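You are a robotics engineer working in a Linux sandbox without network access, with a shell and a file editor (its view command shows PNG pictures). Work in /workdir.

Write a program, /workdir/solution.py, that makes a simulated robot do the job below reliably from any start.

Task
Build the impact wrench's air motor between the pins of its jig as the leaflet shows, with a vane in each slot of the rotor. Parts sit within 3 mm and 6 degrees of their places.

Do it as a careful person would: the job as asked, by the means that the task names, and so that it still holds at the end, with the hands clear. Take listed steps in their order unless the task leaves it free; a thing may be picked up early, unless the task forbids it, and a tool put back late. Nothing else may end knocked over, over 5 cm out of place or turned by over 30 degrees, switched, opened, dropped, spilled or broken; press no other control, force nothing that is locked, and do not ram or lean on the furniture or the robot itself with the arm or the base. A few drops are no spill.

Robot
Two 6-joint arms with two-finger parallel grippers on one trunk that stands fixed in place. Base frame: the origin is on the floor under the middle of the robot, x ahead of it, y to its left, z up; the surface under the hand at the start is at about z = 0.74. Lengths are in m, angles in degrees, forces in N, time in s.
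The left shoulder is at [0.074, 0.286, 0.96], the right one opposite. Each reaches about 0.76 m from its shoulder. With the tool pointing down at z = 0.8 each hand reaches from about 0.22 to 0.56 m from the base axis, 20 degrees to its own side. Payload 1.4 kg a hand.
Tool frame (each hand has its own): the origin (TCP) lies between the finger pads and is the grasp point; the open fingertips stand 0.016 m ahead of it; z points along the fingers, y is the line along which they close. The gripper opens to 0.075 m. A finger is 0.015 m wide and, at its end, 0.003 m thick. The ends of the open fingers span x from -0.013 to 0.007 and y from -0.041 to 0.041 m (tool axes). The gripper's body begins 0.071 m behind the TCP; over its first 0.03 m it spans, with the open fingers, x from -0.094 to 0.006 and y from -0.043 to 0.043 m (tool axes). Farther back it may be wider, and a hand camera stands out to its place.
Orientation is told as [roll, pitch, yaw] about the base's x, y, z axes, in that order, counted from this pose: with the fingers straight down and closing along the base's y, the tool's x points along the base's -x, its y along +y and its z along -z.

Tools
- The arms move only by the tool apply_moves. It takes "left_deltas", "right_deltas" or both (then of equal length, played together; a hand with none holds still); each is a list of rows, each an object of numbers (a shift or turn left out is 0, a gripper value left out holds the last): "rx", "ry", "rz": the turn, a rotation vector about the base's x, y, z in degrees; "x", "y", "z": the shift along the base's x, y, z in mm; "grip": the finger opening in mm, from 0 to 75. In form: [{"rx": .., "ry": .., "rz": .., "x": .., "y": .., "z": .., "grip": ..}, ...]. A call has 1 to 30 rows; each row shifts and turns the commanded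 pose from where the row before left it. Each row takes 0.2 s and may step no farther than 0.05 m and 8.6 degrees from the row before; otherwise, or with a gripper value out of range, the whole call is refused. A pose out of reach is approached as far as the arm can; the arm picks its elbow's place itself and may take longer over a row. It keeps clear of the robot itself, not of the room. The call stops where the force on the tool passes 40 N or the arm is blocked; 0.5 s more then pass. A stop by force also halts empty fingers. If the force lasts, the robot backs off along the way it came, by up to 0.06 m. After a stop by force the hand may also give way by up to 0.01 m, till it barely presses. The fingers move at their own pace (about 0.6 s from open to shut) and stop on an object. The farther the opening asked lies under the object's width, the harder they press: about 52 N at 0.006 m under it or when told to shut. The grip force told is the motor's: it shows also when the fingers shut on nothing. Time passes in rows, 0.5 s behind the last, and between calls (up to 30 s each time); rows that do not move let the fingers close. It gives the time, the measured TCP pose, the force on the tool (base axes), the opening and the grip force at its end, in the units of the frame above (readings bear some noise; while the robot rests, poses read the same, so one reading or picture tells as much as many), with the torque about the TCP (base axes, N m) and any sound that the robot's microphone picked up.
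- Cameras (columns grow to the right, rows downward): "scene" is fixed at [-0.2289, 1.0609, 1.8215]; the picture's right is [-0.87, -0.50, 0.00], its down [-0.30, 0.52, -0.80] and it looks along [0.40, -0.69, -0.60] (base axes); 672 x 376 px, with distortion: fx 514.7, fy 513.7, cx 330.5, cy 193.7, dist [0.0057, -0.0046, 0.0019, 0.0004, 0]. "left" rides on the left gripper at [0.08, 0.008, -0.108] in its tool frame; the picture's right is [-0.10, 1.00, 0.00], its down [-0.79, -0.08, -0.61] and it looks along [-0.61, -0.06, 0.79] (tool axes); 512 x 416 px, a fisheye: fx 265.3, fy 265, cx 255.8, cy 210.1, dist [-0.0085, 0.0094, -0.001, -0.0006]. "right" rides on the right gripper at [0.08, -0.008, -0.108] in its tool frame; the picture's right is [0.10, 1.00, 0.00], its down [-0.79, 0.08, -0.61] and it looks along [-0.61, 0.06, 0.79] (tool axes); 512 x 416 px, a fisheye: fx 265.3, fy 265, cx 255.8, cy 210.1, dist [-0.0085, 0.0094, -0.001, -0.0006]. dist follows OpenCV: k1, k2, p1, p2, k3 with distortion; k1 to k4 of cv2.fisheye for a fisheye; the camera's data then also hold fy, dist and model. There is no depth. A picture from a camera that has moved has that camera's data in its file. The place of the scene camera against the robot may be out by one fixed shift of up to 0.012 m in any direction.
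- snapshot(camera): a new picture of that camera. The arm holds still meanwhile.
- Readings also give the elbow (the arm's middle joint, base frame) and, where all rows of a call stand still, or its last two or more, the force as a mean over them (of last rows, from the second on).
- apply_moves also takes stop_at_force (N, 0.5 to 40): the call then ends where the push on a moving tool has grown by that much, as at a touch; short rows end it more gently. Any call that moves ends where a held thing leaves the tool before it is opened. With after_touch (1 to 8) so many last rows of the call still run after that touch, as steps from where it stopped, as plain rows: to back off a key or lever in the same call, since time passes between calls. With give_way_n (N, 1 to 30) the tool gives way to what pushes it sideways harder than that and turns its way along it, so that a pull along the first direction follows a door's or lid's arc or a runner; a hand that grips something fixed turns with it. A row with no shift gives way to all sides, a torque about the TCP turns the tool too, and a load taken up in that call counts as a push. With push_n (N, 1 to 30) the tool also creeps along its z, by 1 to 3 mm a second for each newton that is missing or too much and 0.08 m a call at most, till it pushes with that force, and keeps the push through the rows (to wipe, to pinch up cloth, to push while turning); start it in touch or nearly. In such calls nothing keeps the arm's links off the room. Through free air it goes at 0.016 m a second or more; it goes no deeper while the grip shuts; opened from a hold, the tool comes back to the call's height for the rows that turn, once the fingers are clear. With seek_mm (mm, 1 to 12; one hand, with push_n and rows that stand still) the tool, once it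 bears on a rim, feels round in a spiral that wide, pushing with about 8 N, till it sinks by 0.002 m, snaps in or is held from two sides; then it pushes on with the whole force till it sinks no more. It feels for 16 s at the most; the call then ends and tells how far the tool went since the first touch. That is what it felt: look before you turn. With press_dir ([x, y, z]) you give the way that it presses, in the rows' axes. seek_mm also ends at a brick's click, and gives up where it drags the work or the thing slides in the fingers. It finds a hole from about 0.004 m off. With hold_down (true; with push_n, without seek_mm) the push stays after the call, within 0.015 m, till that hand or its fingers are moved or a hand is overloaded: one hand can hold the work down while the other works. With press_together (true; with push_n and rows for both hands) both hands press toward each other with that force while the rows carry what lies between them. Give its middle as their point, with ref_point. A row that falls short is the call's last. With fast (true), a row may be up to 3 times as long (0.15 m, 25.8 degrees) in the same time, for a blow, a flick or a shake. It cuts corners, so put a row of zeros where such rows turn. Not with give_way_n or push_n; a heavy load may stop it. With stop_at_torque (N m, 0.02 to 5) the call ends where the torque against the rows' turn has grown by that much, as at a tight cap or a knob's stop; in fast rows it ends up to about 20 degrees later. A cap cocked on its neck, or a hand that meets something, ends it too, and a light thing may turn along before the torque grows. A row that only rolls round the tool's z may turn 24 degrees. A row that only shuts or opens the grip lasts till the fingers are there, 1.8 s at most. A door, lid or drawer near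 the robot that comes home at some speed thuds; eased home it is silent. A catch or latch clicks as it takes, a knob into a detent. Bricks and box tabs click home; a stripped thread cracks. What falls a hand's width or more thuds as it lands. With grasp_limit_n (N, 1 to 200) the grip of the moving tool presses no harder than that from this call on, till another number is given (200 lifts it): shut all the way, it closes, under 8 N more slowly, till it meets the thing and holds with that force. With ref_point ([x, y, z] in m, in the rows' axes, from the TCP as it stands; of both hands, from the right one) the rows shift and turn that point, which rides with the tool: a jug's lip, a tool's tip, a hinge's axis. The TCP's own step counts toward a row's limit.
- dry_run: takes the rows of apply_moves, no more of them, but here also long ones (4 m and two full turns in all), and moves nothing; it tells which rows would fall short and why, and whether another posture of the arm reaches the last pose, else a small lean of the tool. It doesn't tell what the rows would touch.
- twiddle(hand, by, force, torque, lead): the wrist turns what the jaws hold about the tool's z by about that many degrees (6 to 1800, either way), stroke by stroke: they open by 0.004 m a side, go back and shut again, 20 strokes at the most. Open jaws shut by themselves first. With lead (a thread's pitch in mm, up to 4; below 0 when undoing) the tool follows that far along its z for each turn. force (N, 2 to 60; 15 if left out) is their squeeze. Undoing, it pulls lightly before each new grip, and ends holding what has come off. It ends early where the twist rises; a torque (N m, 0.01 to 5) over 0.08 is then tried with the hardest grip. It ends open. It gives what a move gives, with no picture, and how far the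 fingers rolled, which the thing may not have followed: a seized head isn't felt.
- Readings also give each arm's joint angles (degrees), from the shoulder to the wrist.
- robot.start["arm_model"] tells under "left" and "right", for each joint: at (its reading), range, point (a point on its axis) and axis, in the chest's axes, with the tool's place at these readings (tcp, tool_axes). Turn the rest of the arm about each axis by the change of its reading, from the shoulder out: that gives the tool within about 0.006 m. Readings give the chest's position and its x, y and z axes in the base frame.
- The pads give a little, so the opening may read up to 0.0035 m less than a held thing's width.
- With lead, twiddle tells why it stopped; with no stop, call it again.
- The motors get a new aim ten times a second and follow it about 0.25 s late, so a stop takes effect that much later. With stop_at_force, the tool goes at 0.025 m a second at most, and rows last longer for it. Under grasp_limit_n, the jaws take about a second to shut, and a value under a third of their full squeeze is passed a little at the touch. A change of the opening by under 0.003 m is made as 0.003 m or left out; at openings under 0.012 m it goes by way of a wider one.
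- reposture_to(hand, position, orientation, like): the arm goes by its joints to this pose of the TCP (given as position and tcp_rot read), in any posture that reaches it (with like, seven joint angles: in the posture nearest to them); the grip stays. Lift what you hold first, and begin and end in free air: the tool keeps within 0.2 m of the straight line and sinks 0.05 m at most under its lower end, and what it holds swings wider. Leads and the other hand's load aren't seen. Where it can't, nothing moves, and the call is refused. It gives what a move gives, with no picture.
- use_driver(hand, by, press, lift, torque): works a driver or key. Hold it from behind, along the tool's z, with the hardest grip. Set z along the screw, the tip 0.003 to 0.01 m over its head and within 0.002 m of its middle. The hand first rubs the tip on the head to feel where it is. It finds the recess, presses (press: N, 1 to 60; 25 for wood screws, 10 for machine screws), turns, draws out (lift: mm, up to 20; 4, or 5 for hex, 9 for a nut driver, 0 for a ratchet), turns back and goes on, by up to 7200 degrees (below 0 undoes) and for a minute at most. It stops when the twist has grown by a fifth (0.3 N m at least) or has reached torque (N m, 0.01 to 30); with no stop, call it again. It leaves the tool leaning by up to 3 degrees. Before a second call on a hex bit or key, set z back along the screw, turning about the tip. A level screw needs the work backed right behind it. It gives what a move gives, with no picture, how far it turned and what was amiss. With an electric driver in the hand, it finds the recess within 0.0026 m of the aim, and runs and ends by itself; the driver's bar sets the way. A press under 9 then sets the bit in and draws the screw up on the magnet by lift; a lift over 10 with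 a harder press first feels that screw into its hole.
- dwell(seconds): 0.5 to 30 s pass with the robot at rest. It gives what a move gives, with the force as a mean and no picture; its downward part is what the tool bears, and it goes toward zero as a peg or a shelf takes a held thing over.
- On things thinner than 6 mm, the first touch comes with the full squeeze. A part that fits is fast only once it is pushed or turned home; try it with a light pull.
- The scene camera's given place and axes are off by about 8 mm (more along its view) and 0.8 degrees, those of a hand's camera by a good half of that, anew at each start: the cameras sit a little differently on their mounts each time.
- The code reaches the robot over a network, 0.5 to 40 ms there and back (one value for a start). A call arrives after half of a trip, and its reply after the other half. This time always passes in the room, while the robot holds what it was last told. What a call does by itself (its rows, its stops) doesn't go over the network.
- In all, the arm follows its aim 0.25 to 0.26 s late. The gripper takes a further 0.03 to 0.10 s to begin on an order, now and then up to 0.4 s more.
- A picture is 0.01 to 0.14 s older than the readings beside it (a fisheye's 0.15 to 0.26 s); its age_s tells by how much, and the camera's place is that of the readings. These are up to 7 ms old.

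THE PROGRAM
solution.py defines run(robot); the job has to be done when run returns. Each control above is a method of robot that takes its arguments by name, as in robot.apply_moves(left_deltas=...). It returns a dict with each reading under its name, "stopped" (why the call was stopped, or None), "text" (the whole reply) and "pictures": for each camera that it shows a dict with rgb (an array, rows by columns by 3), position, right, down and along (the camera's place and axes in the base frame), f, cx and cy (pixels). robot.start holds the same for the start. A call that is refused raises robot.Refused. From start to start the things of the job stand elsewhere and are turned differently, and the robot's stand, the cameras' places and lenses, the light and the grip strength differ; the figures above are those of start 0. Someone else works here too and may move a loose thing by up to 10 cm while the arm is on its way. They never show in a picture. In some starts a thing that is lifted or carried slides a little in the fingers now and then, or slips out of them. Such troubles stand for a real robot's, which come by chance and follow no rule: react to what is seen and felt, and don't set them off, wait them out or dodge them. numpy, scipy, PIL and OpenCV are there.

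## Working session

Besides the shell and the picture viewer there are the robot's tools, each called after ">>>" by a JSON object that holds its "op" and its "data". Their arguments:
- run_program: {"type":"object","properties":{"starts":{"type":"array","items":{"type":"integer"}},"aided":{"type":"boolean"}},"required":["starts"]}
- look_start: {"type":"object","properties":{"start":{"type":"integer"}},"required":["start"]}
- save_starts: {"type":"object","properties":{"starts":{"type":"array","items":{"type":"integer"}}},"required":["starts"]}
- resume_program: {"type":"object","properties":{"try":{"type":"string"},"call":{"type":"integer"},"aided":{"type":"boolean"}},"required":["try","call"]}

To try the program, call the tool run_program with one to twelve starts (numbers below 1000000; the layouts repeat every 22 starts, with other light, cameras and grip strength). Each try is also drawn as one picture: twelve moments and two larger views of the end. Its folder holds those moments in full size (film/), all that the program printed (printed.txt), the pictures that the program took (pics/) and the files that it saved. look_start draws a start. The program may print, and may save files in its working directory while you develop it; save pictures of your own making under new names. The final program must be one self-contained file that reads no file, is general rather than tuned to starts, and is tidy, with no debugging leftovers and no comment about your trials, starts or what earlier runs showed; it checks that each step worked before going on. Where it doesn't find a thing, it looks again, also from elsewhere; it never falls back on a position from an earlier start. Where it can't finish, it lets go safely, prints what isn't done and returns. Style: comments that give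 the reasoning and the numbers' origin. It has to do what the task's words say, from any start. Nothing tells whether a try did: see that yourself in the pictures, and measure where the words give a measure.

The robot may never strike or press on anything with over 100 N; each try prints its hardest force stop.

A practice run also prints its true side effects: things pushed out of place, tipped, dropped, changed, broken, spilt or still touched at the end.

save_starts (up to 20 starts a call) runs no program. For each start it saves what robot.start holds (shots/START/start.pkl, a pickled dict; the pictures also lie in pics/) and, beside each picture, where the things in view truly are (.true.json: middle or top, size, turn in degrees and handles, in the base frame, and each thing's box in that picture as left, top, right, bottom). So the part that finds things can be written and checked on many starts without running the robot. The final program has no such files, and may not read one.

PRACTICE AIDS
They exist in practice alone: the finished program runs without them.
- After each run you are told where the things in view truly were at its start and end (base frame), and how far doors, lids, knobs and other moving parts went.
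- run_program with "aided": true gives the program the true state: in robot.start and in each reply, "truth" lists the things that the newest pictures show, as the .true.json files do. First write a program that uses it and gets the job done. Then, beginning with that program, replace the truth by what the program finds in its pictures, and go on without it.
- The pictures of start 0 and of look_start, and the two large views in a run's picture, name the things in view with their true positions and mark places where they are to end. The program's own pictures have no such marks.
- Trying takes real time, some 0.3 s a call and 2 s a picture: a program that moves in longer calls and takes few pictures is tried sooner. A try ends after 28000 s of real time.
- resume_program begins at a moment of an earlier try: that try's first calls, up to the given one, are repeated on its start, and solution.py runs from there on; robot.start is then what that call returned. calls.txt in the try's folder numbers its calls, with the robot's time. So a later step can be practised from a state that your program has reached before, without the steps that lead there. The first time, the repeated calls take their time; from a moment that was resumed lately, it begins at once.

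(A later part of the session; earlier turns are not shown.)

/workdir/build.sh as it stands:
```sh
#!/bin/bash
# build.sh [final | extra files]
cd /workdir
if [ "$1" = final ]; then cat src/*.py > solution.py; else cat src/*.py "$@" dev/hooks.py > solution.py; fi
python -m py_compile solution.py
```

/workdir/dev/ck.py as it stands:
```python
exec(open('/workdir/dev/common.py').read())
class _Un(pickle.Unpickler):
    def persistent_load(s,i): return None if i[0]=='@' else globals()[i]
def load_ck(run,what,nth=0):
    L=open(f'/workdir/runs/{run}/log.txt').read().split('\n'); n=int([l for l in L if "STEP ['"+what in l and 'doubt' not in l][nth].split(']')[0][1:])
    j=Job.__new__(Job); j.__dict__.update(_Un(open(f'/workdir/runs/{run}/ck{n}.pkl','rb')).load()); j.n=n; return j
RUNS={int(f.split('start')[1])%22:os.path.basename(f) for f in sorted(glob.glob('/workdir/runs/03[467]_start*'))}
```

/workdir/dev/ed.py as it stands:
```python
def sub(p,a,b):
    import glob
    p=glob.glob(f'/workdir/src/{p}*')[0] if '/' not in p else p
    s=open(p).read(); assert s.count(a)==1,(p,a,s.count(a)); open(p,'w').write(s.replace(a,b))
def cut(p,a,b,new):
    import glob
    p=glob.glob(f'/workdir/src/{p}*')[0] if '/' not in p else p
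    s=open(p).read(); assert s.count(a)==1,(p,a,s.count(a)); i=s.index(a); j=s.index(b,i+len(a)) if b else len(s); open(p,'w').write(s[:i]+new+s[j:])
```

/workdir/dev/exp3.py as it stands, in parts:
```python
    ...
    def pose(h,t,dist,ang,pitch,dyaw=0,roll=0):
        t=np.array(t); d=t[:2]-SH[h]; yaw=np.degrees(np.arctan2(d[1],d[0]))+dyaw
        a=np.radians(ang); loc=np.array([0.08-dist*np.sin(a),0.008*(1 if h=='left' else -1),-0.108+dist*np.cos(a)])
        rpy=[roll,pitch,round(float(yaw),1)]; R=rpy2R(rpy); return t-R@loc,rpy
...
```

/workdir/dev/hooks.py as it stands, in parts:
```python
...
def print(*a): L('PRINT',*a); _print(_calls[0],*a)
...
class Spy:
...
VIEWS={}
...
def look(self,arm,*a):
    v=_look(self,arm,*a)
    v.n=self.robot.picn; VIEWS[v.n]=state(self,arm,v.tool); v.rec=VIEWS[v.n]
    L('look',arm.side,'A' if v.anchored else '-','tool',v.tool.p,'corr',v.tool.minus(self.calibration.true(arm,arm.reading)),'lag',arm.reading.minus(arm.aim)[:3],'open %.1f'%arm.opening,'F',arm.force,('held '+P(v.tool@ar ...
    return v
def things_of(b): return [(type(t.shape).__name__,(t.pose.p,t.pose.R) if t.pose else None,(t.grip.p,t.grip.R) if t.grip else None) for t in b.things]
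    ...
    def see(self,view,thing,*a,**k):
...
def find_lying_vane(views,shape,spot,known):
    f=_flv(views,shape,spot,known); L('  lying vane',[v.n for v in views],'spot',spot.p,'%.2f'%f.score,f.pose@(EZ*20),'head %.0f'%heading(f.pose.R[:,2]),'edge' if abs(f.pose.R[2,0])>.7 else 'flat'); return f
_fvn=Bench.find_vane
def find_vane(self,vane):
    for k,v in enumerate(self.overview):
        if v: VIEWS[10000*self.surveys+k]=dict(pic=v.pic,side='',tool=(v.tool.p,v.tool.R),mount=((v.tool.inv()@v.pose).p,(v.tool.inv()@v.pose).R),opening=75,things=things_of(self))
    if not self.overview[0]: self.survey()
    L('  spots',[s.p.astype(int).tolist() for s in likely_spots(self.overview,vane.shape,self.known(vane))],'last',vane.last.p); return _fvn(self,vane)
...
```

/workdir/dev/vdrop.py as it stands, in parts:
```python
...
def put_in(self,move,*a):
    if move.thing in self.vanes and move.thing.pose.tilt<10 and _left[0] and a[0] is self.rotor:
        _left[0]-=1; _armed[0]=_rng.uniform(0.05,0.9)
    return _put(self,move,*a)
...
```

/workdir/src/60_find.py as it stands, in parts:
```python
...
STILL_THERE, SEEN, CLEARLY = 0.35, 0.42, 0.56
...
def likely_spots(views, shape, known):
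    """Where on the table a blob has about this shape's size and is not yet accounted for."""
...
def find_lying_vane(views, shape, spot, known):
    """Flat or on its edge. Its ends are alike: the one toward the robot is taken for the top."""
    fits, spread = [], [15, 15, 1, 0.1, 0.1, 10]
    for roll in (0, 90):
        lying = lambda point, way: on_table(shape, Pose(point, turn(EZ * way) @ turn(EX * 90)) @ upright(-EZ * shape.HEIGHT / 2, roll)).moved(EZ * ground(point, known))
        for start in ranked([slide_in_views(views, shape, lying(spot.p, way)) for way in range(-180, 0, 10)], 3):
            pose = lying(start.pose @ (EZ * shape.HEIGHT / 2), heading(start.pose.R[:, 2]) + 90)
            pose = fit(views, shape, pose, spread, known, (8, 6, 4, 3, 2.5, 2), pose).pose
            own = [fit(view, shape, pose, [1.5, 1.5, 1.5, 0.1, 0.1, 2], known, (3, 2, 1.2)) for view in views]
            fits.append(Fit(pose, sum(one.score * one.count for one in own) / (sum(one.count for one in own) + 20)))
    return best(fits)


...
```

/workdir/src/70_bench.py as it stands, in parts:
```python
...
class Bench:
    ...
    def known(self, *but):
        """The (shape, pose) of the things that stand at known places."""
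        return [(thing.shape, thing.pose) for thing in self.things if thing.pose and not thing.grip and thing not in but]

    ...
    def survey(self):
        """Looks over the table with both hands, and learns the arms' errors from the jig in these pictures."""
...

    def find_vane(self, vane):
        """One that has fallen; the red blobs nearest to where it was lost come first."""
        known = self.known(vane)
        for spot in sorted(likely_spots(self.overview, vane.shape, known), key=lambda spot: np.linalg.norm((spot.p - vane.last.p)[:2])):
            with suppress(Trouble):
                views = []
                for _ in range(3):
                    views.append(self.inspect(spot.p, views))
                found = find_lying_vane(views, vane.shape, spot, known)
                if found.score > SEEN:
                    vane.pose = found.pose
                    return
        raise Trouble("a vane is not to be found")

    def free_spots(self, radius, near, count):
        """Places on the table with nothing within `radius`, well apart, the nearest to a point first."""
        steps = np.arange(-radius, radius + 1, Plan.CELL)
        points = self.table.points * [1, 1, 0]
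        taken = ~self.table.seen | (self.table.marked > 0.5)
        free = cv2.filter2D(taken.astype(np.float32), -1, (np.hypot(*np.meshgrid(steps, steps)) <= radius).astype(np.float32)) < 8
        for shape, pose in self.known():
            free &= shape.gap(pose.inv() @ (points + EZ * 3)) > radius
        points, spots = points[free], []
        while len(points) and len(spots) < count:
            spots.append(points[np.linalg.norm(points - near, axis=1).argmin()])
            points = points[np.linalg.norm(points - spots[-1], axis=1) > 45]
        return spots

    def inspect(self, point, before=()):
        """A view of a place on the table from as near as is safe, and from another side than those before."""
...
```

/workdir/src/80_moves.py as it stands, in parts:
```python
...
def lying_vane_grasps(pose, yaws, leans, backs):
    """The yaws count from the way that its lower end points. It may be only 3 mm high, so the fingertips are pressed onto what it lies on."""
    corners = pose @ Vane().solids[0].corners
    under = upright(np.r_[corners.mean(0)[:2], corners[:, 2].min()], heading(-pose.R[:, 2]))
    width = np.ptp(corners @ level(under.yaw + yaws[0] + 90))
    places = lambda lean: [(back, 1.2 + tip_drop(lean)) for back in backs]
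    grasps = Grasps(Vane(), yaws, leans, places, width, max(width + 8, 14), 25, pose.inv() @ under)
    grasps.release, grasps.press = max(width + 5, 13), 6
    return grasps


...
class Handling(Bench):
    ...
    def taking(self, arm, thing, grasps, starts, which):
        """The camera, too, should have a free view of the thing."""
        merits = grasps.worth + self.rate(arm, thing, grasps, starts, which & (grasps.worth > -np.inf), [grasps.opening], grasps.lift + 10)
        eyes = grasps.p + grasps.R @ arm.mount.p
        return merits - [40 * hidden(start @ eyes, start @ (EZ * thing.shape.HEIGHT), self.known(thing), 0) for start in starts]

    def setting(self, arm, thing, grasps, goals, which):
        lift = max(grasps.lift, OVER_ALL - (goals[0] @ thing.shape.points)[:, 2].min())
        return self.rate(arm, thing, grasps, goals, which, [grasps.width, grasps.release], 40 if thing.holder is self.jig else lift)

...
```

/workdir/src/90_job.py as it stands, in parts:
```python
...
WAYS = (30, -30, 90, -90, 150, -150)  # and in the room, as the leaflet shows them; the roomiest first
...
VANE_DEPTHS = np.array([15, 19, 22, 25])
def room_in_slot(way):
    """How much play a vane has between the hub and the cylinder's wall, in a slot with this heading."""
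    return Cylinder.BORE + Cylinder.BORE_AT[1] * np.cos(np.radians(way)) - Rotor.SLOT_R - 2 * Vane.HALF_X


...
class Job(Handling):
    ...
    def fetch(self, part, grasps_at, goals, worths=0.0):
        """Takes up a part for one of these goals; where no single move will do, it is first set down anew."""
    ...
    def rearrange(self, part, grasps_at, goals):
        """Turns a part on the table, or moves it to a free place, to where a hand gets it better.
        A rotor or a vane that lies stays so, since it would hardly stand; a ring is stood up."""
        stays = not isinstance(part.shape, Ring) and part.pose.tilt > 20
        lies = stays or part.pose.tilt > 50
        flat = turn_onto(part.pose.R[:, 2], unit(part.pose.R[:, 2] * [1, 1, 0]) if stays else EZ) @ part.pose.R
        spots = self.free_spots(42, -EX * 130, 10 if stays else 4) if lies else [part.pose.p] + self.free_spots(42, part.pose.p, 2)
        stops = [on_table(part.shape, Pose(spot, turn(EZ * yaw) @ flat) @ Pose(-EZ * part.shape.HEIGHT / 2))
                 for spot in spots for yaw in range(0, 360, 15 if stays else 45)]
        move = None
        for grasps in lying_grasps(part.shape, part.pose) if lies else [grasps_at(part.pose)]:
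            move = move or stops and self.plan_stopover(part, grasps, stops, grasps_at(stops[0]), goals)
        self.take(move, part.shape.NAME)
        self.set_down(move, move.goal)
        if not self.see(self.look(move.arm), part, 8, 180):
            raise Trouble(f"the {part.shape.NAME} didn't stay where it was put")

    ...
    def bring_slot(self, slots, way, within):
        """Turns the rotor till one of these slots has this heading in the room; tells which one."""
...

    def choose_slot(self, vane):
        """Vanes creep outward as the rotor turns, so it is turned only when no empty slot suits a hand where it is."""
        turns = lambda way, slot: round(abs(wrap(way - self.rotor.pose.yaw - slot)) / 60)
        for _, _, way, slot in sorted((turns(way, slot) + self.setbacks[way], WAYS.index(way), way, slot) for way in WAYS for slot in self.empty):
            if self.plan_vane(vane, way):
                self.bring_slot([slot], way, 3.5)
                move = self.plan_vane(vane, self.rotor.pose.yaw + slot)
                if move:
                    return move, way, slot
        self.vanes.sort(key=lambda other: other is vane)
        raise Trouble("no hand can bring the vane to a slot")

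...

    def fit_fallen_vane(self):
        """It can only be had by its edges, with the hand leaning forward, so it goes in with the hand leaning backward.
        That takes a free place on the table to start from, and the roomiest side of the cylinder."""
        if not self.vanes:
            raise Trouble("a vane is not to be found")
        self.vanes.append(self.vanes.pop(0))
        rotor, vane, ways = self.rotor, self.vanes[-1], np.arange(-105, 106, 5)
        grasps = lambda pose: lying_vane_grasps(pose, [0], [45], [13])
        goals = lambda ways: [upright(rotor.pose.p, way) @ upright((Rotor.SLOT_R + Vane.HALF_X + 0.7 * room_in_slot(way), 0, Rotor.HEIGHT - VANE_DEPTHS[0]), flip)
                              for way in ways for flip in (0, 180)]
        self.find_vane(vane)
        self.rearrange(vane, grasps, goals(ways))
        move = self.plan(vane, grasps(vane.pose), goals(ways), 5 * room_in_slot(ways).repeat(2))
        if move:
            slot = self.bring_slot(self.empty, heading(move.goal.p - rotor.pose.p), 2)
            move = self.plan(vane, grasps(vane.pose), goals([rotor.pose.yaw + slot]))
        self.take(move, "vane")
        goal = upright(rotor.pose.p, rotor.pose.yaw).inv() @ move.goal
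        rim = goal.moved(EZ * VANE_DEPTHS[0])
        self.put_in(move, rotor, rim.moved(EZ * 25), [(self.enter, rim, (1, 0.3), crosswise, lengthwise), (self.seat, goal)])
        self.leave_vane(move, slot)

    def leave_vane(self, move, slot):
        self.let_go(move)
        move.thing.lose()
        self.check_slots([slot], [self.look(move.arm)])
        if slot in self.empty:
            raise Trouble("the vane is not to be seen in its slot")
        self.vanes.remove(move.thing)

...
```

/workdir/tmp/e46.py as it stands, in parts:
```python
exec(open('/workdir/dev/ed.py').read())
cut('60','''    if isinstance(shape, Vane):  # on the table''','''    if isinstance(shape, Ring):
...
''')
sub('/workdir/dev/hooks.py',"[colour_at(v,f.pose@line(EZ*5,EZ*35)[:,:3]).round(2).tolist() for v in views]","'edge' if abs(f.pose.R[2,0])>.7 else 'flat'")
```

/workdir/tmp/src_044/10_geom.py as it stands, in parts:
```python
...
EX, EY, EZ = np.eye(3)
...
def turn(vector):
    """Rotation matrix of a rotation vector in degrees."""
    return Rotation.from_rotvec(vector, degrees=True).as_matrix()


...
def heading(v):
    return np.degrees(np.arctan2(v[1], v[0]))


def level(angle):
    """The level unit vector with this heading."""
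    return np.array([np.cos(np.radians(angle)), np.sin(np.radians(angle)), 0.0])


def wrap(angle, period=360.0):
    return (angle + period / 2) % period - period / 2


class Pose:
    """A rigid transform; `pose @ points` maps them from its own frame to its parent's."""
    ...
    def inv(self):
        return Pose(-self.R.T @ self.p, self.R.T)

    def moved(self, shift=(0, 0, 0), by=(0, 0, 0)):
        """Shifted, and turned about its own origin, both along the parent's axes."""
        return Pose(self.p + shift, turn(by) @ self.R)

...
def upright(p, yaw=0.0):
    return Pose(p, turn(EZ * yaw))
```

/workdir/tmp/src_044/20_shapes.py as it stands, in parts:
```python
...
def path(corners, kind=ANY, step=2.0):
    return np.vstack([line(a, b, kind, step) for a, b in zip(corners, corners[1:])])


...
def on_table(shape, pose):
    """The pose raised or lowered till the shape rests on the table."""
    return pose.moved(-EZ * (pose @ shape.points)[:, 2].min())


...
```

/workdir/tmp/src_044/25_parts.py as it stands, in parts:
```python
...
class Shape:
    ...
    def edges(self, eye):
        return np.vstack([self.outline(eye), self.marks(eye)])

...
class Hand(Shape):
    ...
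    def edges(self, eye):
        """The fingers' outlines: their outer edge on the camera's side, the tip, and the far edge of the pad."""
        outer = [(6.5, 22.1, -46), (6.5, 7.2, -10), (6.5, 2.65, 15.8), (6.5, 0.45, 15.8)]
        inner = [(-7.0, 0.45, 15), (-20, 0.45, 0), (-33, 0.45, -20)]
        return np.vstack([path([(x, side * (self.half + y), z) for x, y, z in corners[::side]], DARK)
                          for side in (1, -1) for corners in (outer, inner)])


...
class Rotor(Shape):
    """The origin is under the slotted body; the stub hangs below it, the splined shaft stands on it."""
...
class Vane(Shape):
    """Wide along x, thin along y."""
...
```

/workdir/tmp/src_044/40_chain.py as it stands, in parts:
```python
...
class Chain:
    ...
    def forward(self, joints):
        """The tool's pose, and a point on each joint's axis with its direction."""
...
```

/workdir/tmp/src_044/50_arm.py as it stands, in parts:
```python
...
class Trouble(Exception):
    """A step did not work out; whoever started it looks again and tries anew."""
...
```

```bash
cd /workdir && cat > tmp/e47.py <<'E'
exec(open('/workdir/dev/ed.py').read())
sub('60','''the one toward the robot is taken for the top."""''','''the one away from the robot is taken for the top."""''')
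sub('60','for way in range(-180, 0, 10)], 3)','for way in range(0, 180, 10)], 3)')
cut('70','    def find_vane(self, vane):','    def free_spots','''    def find_vane(self, vane, spots):
        """One that has fallen, and may lie at one of these places."""
        for spot in spots:
            with suppress(Trouble):
                views = []
                for _ in range(3):
                    views.append(self.inspect(spot.p, views))
                found = find_lying_vane(views, vane.shape, spot, self.known(vane))
                if found.score > SEEN:
                    vane.pose = found.pose
                    return
        raise Trouble("a vane is not to be found")

''')
sub('80','grasps.release, grasps.press = max(width + 5, 13), 6','grasps.release, grasps.press = max(width + 3, 13), 6')
sub('90','''        spots = self.free_spots(42, -EX * 130''','''        if part in self.vanes and abs(flat[2, 0]) > 0.7:  # on its edge; set down aslant, it falls flat
            flat = flat @ turn(EZ * 40)
        spots = self.free_spots(42, -EX * 130''')
sub('90','''        if not self.see(self.look(move.arm), part, 8, 180):''','''        if part in self.vanes:
            self.find_vane(part, [Pose(part.pose @ (EZ * Vane.HEIGHT / 2))])
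        elif not self.see(self.look(move.arm), part, 8, 180):''')
cut('90','    def fit_fallen_vane(self):','    def leave_vane','''    def fit_fallen_vane(self):
        """Lying flat, it can only be had by its edges. The hand takes it leaning backward as far as the table lets it,
        and brings it upright by leaning forward. A finger then goes between it and the shaft, so it needs a roomy slot."""
        if not self.vanes:
            raise Trouble("a vane is not to be found")
        self.vanes.append(self.vanes.pop(0))
        rotor, vane = self.rotor, self.vanes[-1]
        spots = likely_spots(self.overview, vane.shape, self.known(vane))
        self.find_vane(vane, sorted(spots, key=lambda spot: np.linalg.norm((spot.p - vane.last.p)[:2])))
        way = min(WAYS[:2], key=lambda way: min(self.effort(way, slot) for slot in self.empty))
        slot = self.bring_slot(self.empty, way, 3.5)
        rims = [upright((0, 0, 0), slot) @ upright((Rotor.SLOT_R + Vane.HALF_X + 0.7 * room_in_slot(way), 0, Rotor.HEIGHT), flip) for flip in (0, 180)]
        base = upright(rotor.pose.p, rotor.pose.yaw)
        move = self.fetch(vane, lambda pose: lying_vane_grasps(pose, [180], [-30], [-13]), [base @ rim.moved(-EZ * VANE_DEPTHS[0]) for rim in rims])
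        goal = base.inv() @ move.goal
        rim = goal.moved(EZ * VANE_DEPTHS[0])
        self.setbacks[way] += 1
        self.put_in(move, rotor, rim.moved(EZ * 25), [(self.enter, rim, (1, 0.6), crosswise, lengthwise), (self.seat, goal)])
        self.setbacks[way] -= 1
        self.leave_vane(move, slot)

''')
sub('90','''    def choose_slot(self, vane):
        """Vanes creep outward as the rotor turns, so it is turned only when no empty slot suits a hand where it is."""
        turns = lambda way, slot: round(abs(wrap(way - self.rotor.pose.yaw - slot)) / 60)
        for _, _, way, slot in sorted((turns(way, slot) + self.setbacks[way], WAYS.index(way), way, slot) for way in WAYS for slot in self.empty):
''','''    def effort(self, way, slot):
        """How many steps the rotor must turn for a slot to have this heading, plus how often that heading has failed."""
        return round(abs(wrap(way - self.rotor.pose.yaw - slot)) / 60) + self.setbacks[way]

    def choose_slot(self, vane):
        """Vanes creep outward as the rotor turns, so it is turned only when no empty slot suits a hand where it is."""
        for _, _, way, slot in sorted((self.effort(way, slot), WAYS.index(way), way, slot) for way in WAYS for slot in self.empty):
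''')
cut('/workdir/dev/hooks.py','_fvn=Bench.find_vane',None,'''_ffv=Job.fit_fallen_vane
def ffv(self):
    if not self.overview[0]: self.survey()
    for k,v in enumerate(self.overview):
        VIEWS[10000*self.surveys+k]=dict(pic=v.pic,side='',tool=(v.tool.p,v.tool.R),mount=((v.tool.inv()@v.pose).p,(v.tool.inv()@v.pose).R),opening=75,things=things_of(self))
    L('  spots',[s.p.astype(int).tolist() for s in likely_spots(self.overview,Vane(),self.known())],'last',[v.last.p for v in self.vanes]); return _ffv(self)
Job.fit_fallen_vane=ffv
''')
E
python tmp/e47.py && ./build.sh dev/vdrop.py && cat > tmp/v11.py <<'E'
exec(open('/workdir/dev/ck.py').read())
import time
def att(T): z=T.R[:,2]; yaw=heading(np.cross(T.R[:,1],EZ)); return int(yaw),int(np.degrees(np.arctan2(z@level(yaw),-z[2])))
runs={int(f.split('start')[1])%22:os.path.basename(f) for f in sorted(glob.glob('/workdir/runs/04[02459]_start*'))}
for L,run in sorted(runs.items()):
    try: j=load_ck(run,'vane',0)
    except IndexError: continue
    v=j.vanes[0]; j.vanes=[v]; v.holder=None; rotor=j.rotor
    s=f'{L} {j.calibration.base.p[:2].round()}'
    spots=j.free_spots(42,-EX*130,10)
    gr=lambda pose: lying_vane_grasps(pose,[180],[-30],[-13])
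    stops=[on_table(v.shape,Pose(sp,turn(EZ*yaw)@turn(EX*90))@Pose(-EZ*20)) for sp in spots for yaw in range(0,360,15)]
    g=gr(stops[0]); v.pose=stops[0]
    for way in (30,-30):
        goals=[upright(rotor.pose.p,way)@upright((11.9+.7*room_in_slot(way),0,25),f) for f in (0,180)]
        for a in j.arms:
            st=j.setting(a,v,g,goals,np.array([True])).max()
            if np.isfinite(st):
                tk=j.taking(a,v,g,stops,np.array([True]))[:,0]; k=tk.argmax()
                s+=f' | {way}{a.side[0]} set {st:.0f} take {np.isfinite(tk).sum()} {tk.max():.0f} {(stops[k]@(EZ*20))[:2].round()} {att(stops[k]@Pose(g.p[0],g.R[0]))}'
    print(s)
E
python tmp/v11.py
```

```text
0 [-501.    3.] | 30l set 19 take 105 13 [-46.  94.] (89, -29) | -30r set 19 take 27 3 [-140.   36.] (135, -29)
1 [-572.   -3.] | 30l set 20 take 69 13 [-48. 214.] (104, -29) | -30r set 19 take 12 3 [-134.  -32.] (135, -29)
2 [-497.  -70.] | 30l set 20 take 86 13 [-90. 142.] (89, -29) | -30r set 19 take 3 3 [-122.   24.] (165, -29)
3 [-500.  -29.] | 30l set 20 take 123 13 [-158.   42.] (74, -29) | -30r set 19 take 21 3 [-158.   42.] (135, -29)
4 [-509.   -3.] | 30l set 19 take 58 9 [-88. 122.] (59, -29) | -30r set 19 take 45 8 [-140. -126.] (89, -29)
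5 [-438.   31.] | 30l set 20 take 90 13 [-96. 128.] (14, -29) | -30r set 18 take 22 3 [-92. -12.] (119, -29)
6 [-538.  -52.] | 30l set 20 take 67 13 [-156.  132.] (74, -29) | -30r set 19 take 5 3 [-124.  -42.] (135, -29)
7 [-545.    8.] | 30l set 19 take 58 13 [-162.  106.] (44, -29) | -30r set 19 take 13 3 [-130.   -8.] (135, -29)
8 [-515.  -19.] | 30l set 20 take 81 13 [-110.   78.] (-90, -29) | -30r set 20 take 20 3 [-130.    0.] (165, -29)
9 [-499.  -33.] | 30l set 20 take 81 13 [-150.   46.] (44, -29) | -30r set 19 take 23 6 [-26.  94.] (165, -29)
10 [-512.   67.] | 30l set 20 take 62 9 [-162.   84.] (74, -29)
11 [-515.   25.] | 30l set 20 take 74 13 [-134.  146.] (59, -29) | -30r set 19 take 40 3 [-112.  -30.] (119, -29)
12 [-517.    6.] | 30l set 20 take 77 12 [-160.  164.] (-75, -29) | -30r set 18 take 26 5 [-160.  164.] (-60, -29)
13 [-592.   18.] | 30l set 20 take 29 9 [-140.  -44.] (74, -29) | -30r set 20 take 37 13 [-140.   44.] (-75, -29)
14 [-541.   -2.] | 30l set 20 take 58 11 [-14. 150.] (89, -29) | -30r set 19 take 8 3 [-130.   -8.] (135, -29)
19 [-521.  -29.] | 30l set 20 take 88 13 [-112.   40.] (59, -29) | -30r set 19 take 46 3 [-144.    8.] (135, -29)
20 [-551.  -69.] | 30l set 19 take 70 13 [-162.  136.] (44, -29) | -30r set 19 take 17 3 [-142.   50.] (-60, -29)
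21 [-548.  -71.] | 30l set 20 take 76 11 [-160.   82.] (74, -29) | -30r set 19 take 9 3 [-138.  -40.] (135, -29)
```

```bash
cd /workdir && cat > tmp/e48.py <<'E'
exec(open('/workdir/dev/ed.py').read())
sub('60','''the one away from the robot is taken for the top."""''','''its top is taken to point about as the spot's z does."""''')
sub('60','lying(spot.p, way)) for way in range(0, 180, 10)], 3)','lying(spot.p, heading(spot.R[:, 2]) + way)) for way in range(0, 180, 10)], 3)')
sub('90','[Pose(part.pose @ (EZ * Vane.HEIGHT / 2))]','[part.pose @ Pose(EZ * Vane.HEIGHT / 2)]')
sub('90','''        way = min(WAYS[:2], key=lambda way: min(self.effort(way, slot) for slot in self.empty))
''','''        way = min(WAYS[:2], key=self.setbacks.get)
        self.setbacks[way] += 1
''')
sub('90','''        rim = goal.moved(EZ * VANE_DEPTHS[0])
        self.setbacks[way] += 1
''','''        rim = goal.moved(EZ * VANE_DEPTHS[0])
''')
sub('90','''    def effort(self, way, slot):
        """How many steps the rotor must turn for a slot to have this heading, plus how often that heading has failed."""
        return round(abs(wrap(way - self.rotor.pose.yaw - slot)) / 60) + self.setbacks[way]

    def choose_slot(self, vane):
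        """Vanes creep outward as the rotor turns, so it is turned only when no empty slot suits a hand where it is."""
        for _, _, way, slot in sorted((self.effort(way, slot), WAYS.index(way), way, slot) for way in WAYS for slot in self.empty):
''','''    def choose_slot(self, vane):
        """Vanes creep outward as the rotor turns, so it is turned only when no empty slot suits a hand where it is."""
        turns = lambda way, slot: round(abs(wrap(way - self.rotor.pose.yaw - slot)) / 60)
        for _, _, way, slot in sorted((turns(way, slot) + self.setbacks[way], WAYS.index(way), way, slot) for way in WAYS for slot in self.empty):
''')
E
python tmp/e48.py && ./build.sh && ls runs/049_start350/ck* runs/049_start351/ck* | tr '\n' ' '; grep -n "STEP\|FORCED\|lying vane\|spots" runs/049_start350/log.txt | tail -22 | cut -c1-200;  grep -n "STEP\|FORCED\|lying vane\|spots" runs/049_start351/log.txt | sed -n 1,60p | cut -c1-200 | tail -32
```

```text
runs/049_start350/ck0.pkl runs/049_start350/ck140.pkl runs/049_start350/ck157.pkl runs/049_start350/ck192.pkl runs/049_start350/ck211.pkl runs/049_start350/ck245.pkl runs/049_start350/ck26.pkl runs/049_start350/ck261.pkl runs/049_start350/ck295.pkl runs/049_start350/ck333.pkl runs/049_start350/ck374.pkl runs/049_start350/ck413.pkl runs/049_start350/ck438.pkl runs/049_start350/ck473.pkl runs/049_start350/ck480.pkl runs/049_start350/ck505.pkl runs/049_start350/ck513.pkl runs/049_start350/ck539.pkl runs/049_start350/ck546.pkl runs/049_start350/ck571.pkl runs/049_start350/ck579.pkl runs/049_start350/ck58.pkl runs/049_start350/ck605.pkl runs/049_start350/ck620.pkl runs/049_start350/ck645.pkl runs/049_start350/ck653.pkl runs/049_start350/ck679.pkl runs/049_start350/ck90.pkl runs/049_start351/ck0.pkl runs/049_start351/ck150.pkl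 runs/049_start351/ck169.pkl runs/049_start351/ck205.pkl runs/049_start351/ck221.pkl runs/049_start351/ck255.pkl runs/049_start351/ck26.pkl runs/049_start351/ck275.pkl runs/049_start351/ck309.pkl runs/049_start351/ck367.pkl runs/049_start351/ck407.pkl runs/049_start351/ck463.pkl runs/049_start351/ck515.pkl runs/049_start351/ck549.pkl runs/049_start351/ck556.pkl runs/049_start351/ck581.pkl runs/049_start351/ck63.pkl runs/049_start351/ck634.pkl runs/049_start351/ck659.pkl runs/049_start351/ck706.pkl runs/049_start351/ck731.pkl runs/049_start351/ck784.pkl runs/049_start351/ck809.pkl runs/049_start351/ck854.pkl runs/049_start351/ck879.pkl runs/049_start351/ck926.pkl runs/049_start351/ck951.pkl runs/049_start351/ck96.pkl 404:[539] STEP ['vane'] 4 
405:[539]   spots [[12, -58, 0], [-36, -162, 0], [-80, 398, 0], [-36, -134, 18], [20, -76, 18], [-88, 388, 18]] last [ 43.9 -76.6   6.2]
408:[546]   lying vane [543, 546] spot [ 20. -76.  18.] 0.78 [ 25.4 -85.7   0.2] head 177 [[0.6499999761581421, -0.11999999731779099, -0.20000000298023224], [0.6200000047683716, -0.07000000029802322, 
411:[546] STEP ['vane'] 4 doubt
414:[571] STEP ['vane'] 4 
415:[571]   spots [[14, -58, 0], [16, -84, 0], [-84, 404, 0], [-34, -160, 0], [-90, 390, 18], [-46, -146, 18], [0, -70, 18]] last [ 41.2 -66.1   2. ]
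418:[579]   lying vane [575, 579] spot [ 14. -58.   0.] 0.83 [ 25.8 -83.9   1.2] head 177 [[0.6800000071525574, -0.15000000596046448, -0.23000000417232513], [0.6299999952316284, -0.15000000596046448, 
421:[579] STEP ['vane'] 4 doubt
424:[605] STEP ['vane'] 4 
425:[605]   spots [[26, -62, 0], [32, -84, 0], [-80, 398, 0], [-36, -166, 0], [18, -74, 18], [-36, -134, 18], [-88, 390, 18]] last [ 41.2 -66.2   2.1]
428:[612]   lying vane [609, 612] spot [ 26. -62.   0.] 0.00 [ 18.1 -62.7   8.7] head 164 [[0.6100000143051147, -0.11999999731779099, -0.14000000059604645], [0.1899999976158142, 0.17000000178813934, 0
431:[620]   lying vane [616, 620] spot [ 32. -84.   0.] 0.74 [ 23.6 -84.2   2.8] head 177 [[0.7099999785423279, -0.1599999964237213, -0.25999999046325684], [0.6200000047683716, -0.10999999940395355, -
434:[620] STEP ['vane'] 4 doubt
437:[645] STEP ['vane'] 4 
438:[645]   spots [[12, -58, 0], [-80, 398, 0], [-36, -162, 0], [-46, -146, 18], [18, -76, 18], [-88, 388, 18]] last [ 45.4 -86.8   0.2]
441:[653]   lying vane [649, 653] spot [ 18. -76.  18.] 0.83 [ 22.1 -60.8   2.2] head 164 [[0.6200000047683716, -0.11999999731779099, -0.14000000059604645], [0.7400000095367432, -0.18000000715255737, 
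444:[653] STEP ['vane'] 4 doubt
447:[679] STEP ['vane'] 4 
448:[679]   spots [[16, -84, 0], [14, -58, 0], [-84, 406, 0], [-34, -160, 0], [-34, -132, 18], [16, -74, 18], [-88, 394, 18]] last [ 45.8 -84.8   1.2]
451:[686]   lying vane [682, 686] spot [ 16. -84.   0.] 0.00 [ 22.6 -60.7   1.4] head 164 [[0.6800000071525574, -0.14000000059604645, -0.1599999964237213], [0.47999998927116394, -0.10999999940395355, 
454:[693]   lying vane [689, 693] spot [ 16. -74.  18.] 0.26 [  7.  -81.5  24.8] head 174 [[0.6299999952316284, -0.15000000596046448, -0.25999999046325684], [0.7300000190734863, -0.1599999964237213, -
457:[701]   lying vane [697, 701] spot [ 14. -58.   0.] 0.81 [ 25.7 -83.8   1.3] head 177 [[0.6200000047683716, -0.14000000059604645, -0.20999999344348907], [0.6299999952316284, -0.17000000178813934, 
448:[549]   spots [[6, -30, 0], [10, -58, 0], [-76, 400, 0], [-96, -252, 0], [-6, -68, 18], [-6, -40, 18], [-88, 388, 18]] last [-15.4 -65.2 100.4]
451:[556]   lying vane [552, 556] spot [ -6. -68.  18.] 0.68 [  1.7 -57.1   2.1] head 177 [[0.6000000238418579, -0.09000000357627869, -0.10999999940395355], [0.5099999904632568, -0.019999999552965164,
454:[556] STEP ['vane'] 4 doubt
457:[581] STEP ['vane'] 4 
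458:[581]   spots [[4, -26, 0], [10, -58, 0], [-80, 406, 0], [-96, -252, 0], [-90, 396, 18], [-6, -40, 18], [-28, -42, 18], [-4, -70, 18]] last [-45.6 -54.1  95.6]
461:[588]   lying vane [585, 588] spot [-28. -42.  18.] 0.00 [  1.6 -56.9   2.6] head 177 [[0.5400000214576721, -0.07000000029802322, -0.15000000596046448], [0.47999998927116394, -0.009999999776482582
464:[594]   lying vane [591, 594] spot [ -6. -40.  18.] 0.00 [  2.1 -57.1   2. ] head 177 [[0.5, -0.05000000074505806, -0.11999999731779099], [0.2800000011920929, 0.10999999940395355, -0.0700000002980
467:[602]   lying vane [598, 602] spot [ -4. -70.  18.] 0.00 [-27.4 -61.2  33.9] head -178 [[0.6000000238418579, -0.07999999821186066, -0.11999999731779099], [0.41999998688697815, -0.23000000417232513
470:[608]   lying vane [605, 608] spot [ 10. -58.   0.] 0.00 [  3.3 -57.1  -0.3] head 176 [[0.5199999809265137, -0.07000000029802322, -0.14000000059604645], [0.17000000178813934, 0.1599999964237213, 0
473:[614]   lying vane [611, 614] spot [  4. -26.   0.] 0.00 [-11.7 -31.1  15.4] head -178 [[0.11999999731779099, 0.2800000011920929, -1.1100000143051147], [0.17000000178813934, 0.10999999940395355, -
476:[621]   lying vane [618, 621] spot [ -96. -252.    0.] 0.24 [ -94.4 -239.     0.4] head -95 [[0.6499999761581421, -0.10000000149011612, -0.4399999976158142], [0.6200000047683716, -0.11999999731779
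479:[628]   lying vane [625, 628] spot [-90. 396.  18.] 0.00 [-87.6 392.2   3.4] head -121 [[0.14000000059604645, 0.07000000029802322, 0.0], [0.1599999964237213, 0.07000000029802322, 0.009999999776482
482:[634]   lying vane [631, 634] spot [-80. 406.   0.] 0.00 [-86.7 418.1  14.5] head 103 [[0.07999999821186066, 0.019999999552965164, -0.15000000596046448], [0.019999999552965164, -0.0, -0.0500000007
484:[634] STEP ['vane'] 4 doubt
487:[659] STEP ['vane'] 4 
488:[659]   spots [[6, -28, 0], [8, -58, 0], [-76, 400, 0], [-96, -252, 0], [-8, -38, 18], [-86, 388, 18], [-18, -66, 18]] last [ 5.8 11.2 97.8]
491:[666]   lying vane [663, 666] spot [  6. -28.   0.] 0.00 [-11.6 -31.1  15.4] head -178 [[0.14000000059604645, 0.2800000011920929, -1.1399999856948853], [0.17000000178813934, 0.10999999940395355, -
494:[672]   lying vane [669, 672] spot [ -8. -38.  18.] 0.00 [  2.2 -57.2   1.7] head 177 [[0.46000000834465027, -0.05999999865889549, -0.12999999523162842], [0.20999999344348907, 0.14000000059604645,
497:[678]   lying vane [675, 678] spot [  8. -58.   0.] 0.00 [  3.6 -57.2  -0.7] head 176 [[0.5199999809265137, -0.07000000029802322, -0.15000000596046448], [0.17000000178813934, 0.1599999964237213, 0
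500:[686]   lying vane [682, 686] spot [-18. -66.  18.] 0.00 [  1.5 -57.1   1.9] head 177 [[0.5899999737739563, -0.07999999821186066, -0.10999999940395355], [0.5, -0.019999999552965164, -0.09000000357
503:[693]   lying vane [690, 693] spot [ -96. -252.    0.] 0.21 [ -94.1 -239.3   -1.8] head -95 [[0.6200000047683716, -0.07999999821186066, -0.33000001311302185], [0.6200000047683716, -0.1099999994039
506:[700]   lying vane [697, 700] spot [-86. 388.  18.] 0.00 [-86.8 392.1   7.2] head -112 [[0.10999999940395355, 0.03999999910593033, -0.019999999552965164], [0.11999999731779099, 0.07000000029802322
509:[706]   lying vane [703, 706] spot [-76. 400.   0.] 0.00 [-89.4 393.8   6.8] head -126 [[0.11999999731779099, 0.05999999865889549, -0.03999999910593033], [0.11999999731779099, 0.05000000074505806,
511:[706] STEP ['vane'] 4 doubt
514:[731] STEP ['vane'] 4 
515:[731]   spots [[6, -30, 0], [10, -58, 0], [-80, 406, 0], [-94, -252, 0], [-4, -68, 18], [-90, 392, 18], [-26, -40, 18], [-104, -246, 18]] last [ 21.7 -58.2   2.1]
518:[738]   lying vane [735, 738] spot [ 10. -58.   0.] 0.00 [  4.  -57.1  -0.9] head 176 [[0.5099999904632568, -0.05999999865889549, -0.14000000059604645], [0.18000000715255737, 0.15000000596046448, 
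521:[746]   lying vane [742, 746] spot [ -4. -68.  18.] 0.00 [  3.4 -56.9  -0.2] head 177 [[0.6000000238418579, -0.09000000357627869, -0.10000000149011612], [0.5, -0.009999999776482582, -0.14000000059
524:[752]   lying vane [749, 752] spot [  6. -30.   0.] 0.00 [-12.1 -31.   15.5] head -178 [[0.12999999523162842, 0.25999999046325684, -1.090000033378601], [0.17000000178813934, 0.12999999523162842, -
527:[759]   lying vane [755, 759] spot [-26. -40.  18.] 0.32 [-22.6 -51.7  33.1] head -178 [[0.5400000214576721, -0.07000000029802322, -0.15000000596046448], [0.9100000262260437, -0.3100000023841858, 
530:[765]   lying vane [762, 765] spot [ -94. -252.    0.] 0.21 [ -93.3 -239.5   -5.3] head -95 [[0.6499999761581421, -0.10000000149011612, -0.44999998807907104], [0.6399999856948853, -0.1199999973177
533:[771]   lying vane [768, 771] spot [-104. -246.   18.] 0.22 [ -93.1 -239.5   -2. ] head -94 [[0.6399999856948853, -0.15000000596046448, -0.550000011920929], [0.5799999833106995, -0.109999999403953
```

```bash
cd /workdir && echo /workdir/runs/049_start350/ck413.pkl > tmp/resume.txt; grep -n "^\[413\]\|^\[438\]" runs/049_start350/log.txt | cut -c1-200; ls runs/049_start350 | head -50 | tr '\n' ' '
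```

```text
350:[413] look left A tool [  1.7   1.1 119.6] corr [ 0.7  0.5 -0.3  0.   0.1 -0. ] lag [0.9 0.6 1.8] open 13.0 F [-0.2  0.8 -0.9] 
351:[413]   see_seated rotor True 0.70/150 [-0.1  0.3 28. ] y30.1 t0.0 moved [-0.3  0.7  0.  -0.  -0.  -0.5]
352:[413]   slot 30 -0.0
353:[413] STEP ['vane'] 4 
354:[413]   spots [[34, -76, 0], [-80, 398, 0], [-36, -164, 0], [-20, -116, 0], [-32, -126, 18], [-76, -128, 18], [-2, -70, 18], [-88, 388, 18]] last [  9.1   8.6 101.4]
369:[438] << TROUBLE close_on the fingers missed the vane
370:[438] PRINT the fingers missed the vane; looking again
371:[438] STEP ['vane'] 4 doubt
calls.txt ck0.pkl ck140.pkl ck157.pkl ck192.pkl ck211.pkl ck245.pkl ck26.pkl ck261.pkl ck295.pkl ck333.pkl ck374.pkl ck413.pkl ck438.pkl ck473.pkl ck480.pkl ck505.pkl ck513.pkl ck539.pkl ck546.pkl ck571.pkl ck579.pkl ck58.pkl ck605.pkl ck620.pkl ck645.pkl ck653.pkl ck679.pkl ck90.pkl film film.png log.txt pics printed.txt solution.py truth.pkl views.pkl 
```

>>> {"op": "resume_program", "data": {"try": "049_start350", "call": 413, "aided": true}}

```text
start 350: the program ran to its end; ended at 2278 s after 883 calls; force stops 0; side effects: none; picture: runs/050_start350/film.png
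truly, at the start (base frame, m): black end plate middle [0.481, 0.154, 0.746], turned -97.0 degrees; motor cylinder middle [0.415, 0.032, 0.76], turned -165.0 degrees; slotted rotor middle [0.59, -0.088, 0.783], turned -81.0 degrees; bronze end plate middle [0.536, 0.315, 0.746], turned 126.0 degrees; fibre vane middle [0.475, -0.071, 0.764], turned -81.0 degrees; fibre vane middle [0.519, -0.064, 0.764], turned -81.0 degrees; fibre vane middle [0.48, -0.106, 0.764], turned -81.0 degrees; fibre vane middle [0.525, -0.099, 0.764], turned -81.0 degrees; fibre vane middle [0.486, -0.14, 0.764], turned -81.0 degrees; fibre vane middle [0.53, -0.133, 0.764], turned -81.0 degrees; chisel grease pot middle [0.396, -0.287, 0.76], turned -90.0 degrees; care kit tray middle [0.231, -0.382, 0.752], turned -90.0 degrees; spare motor brush middle [0.471, -0.327, 0.754], turned -90.0 degrees; vane rack middle [0.542, -0.096, 0.749], turned -81.0 degrees; red pot lid middle [0.398, -0.378, 0.745], turned 90.0 degrees; steel planet gear middle [0.416, 0.404, 0.746], turned -90.0 degrees
truly, at the end (base frame, m): black end plate middle [0.551, 0.055, 0.762], turned -90.0 degrees; motor cylinder middle [0.551, 0.055, 0.788], turned -90.0 degrees; slotted rotor middle [0.552, 0.055, 0.793], turned -151.0 degrees; bronze end plate middle [0.536, 0.315, 0.746], turned 126.0 degrees; fibre vane middle [0.565, 0.062, 0.788], turned -148.0 degrees; fibre vane middle [0.551, 0.042, 0.788], turned 91.0 degrees; fibre vane middle [0.51, -0.083, 0.763], turned 118.0 degrees; fibre vane middle [0.552, 0.069, 0.788], turned 91.0 degrees; fibre vane middle [0.562, -0.001, 0.741], turned 87.0 degrees; fibre vane middle [0.54, 0.048, 0.788], turned 30.0 degrees; care kit tray middle [0.231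, -0.382, 0.752], turned -90.0 degrees; small oil bottle middle [0.396, -0.457, 0.783], turned -90.0 degrees; red pot lid middle [0.398, -0.378, 0.745], turned 90.0 degrees; steel planet gear middle [0.416, 0.404, 0.746], turned -90.0 degrees; chisel grease pot middle [0.396, -0.287, 0.76], turned -90.0 degrees; steel planet gear middle [0.416, 0.456, 0.746], turned -90.0 degrees
485 the vane is not where it was; looking again
545 the vane is not where it was; looking again
766 the vane is not where it was; looking again
838 the vane is not where it was; looking again
909 the vane is not where it was; looking again
984 the vane is not where it was; looking again
1061 the vane is not where it was; looking again
1146 the vane is not where it was; looking again
1218 the vane is not where it was; looking again
1293 the vane is not where it was; looking again
1296 not done: vane, vane, bronze end plate
```

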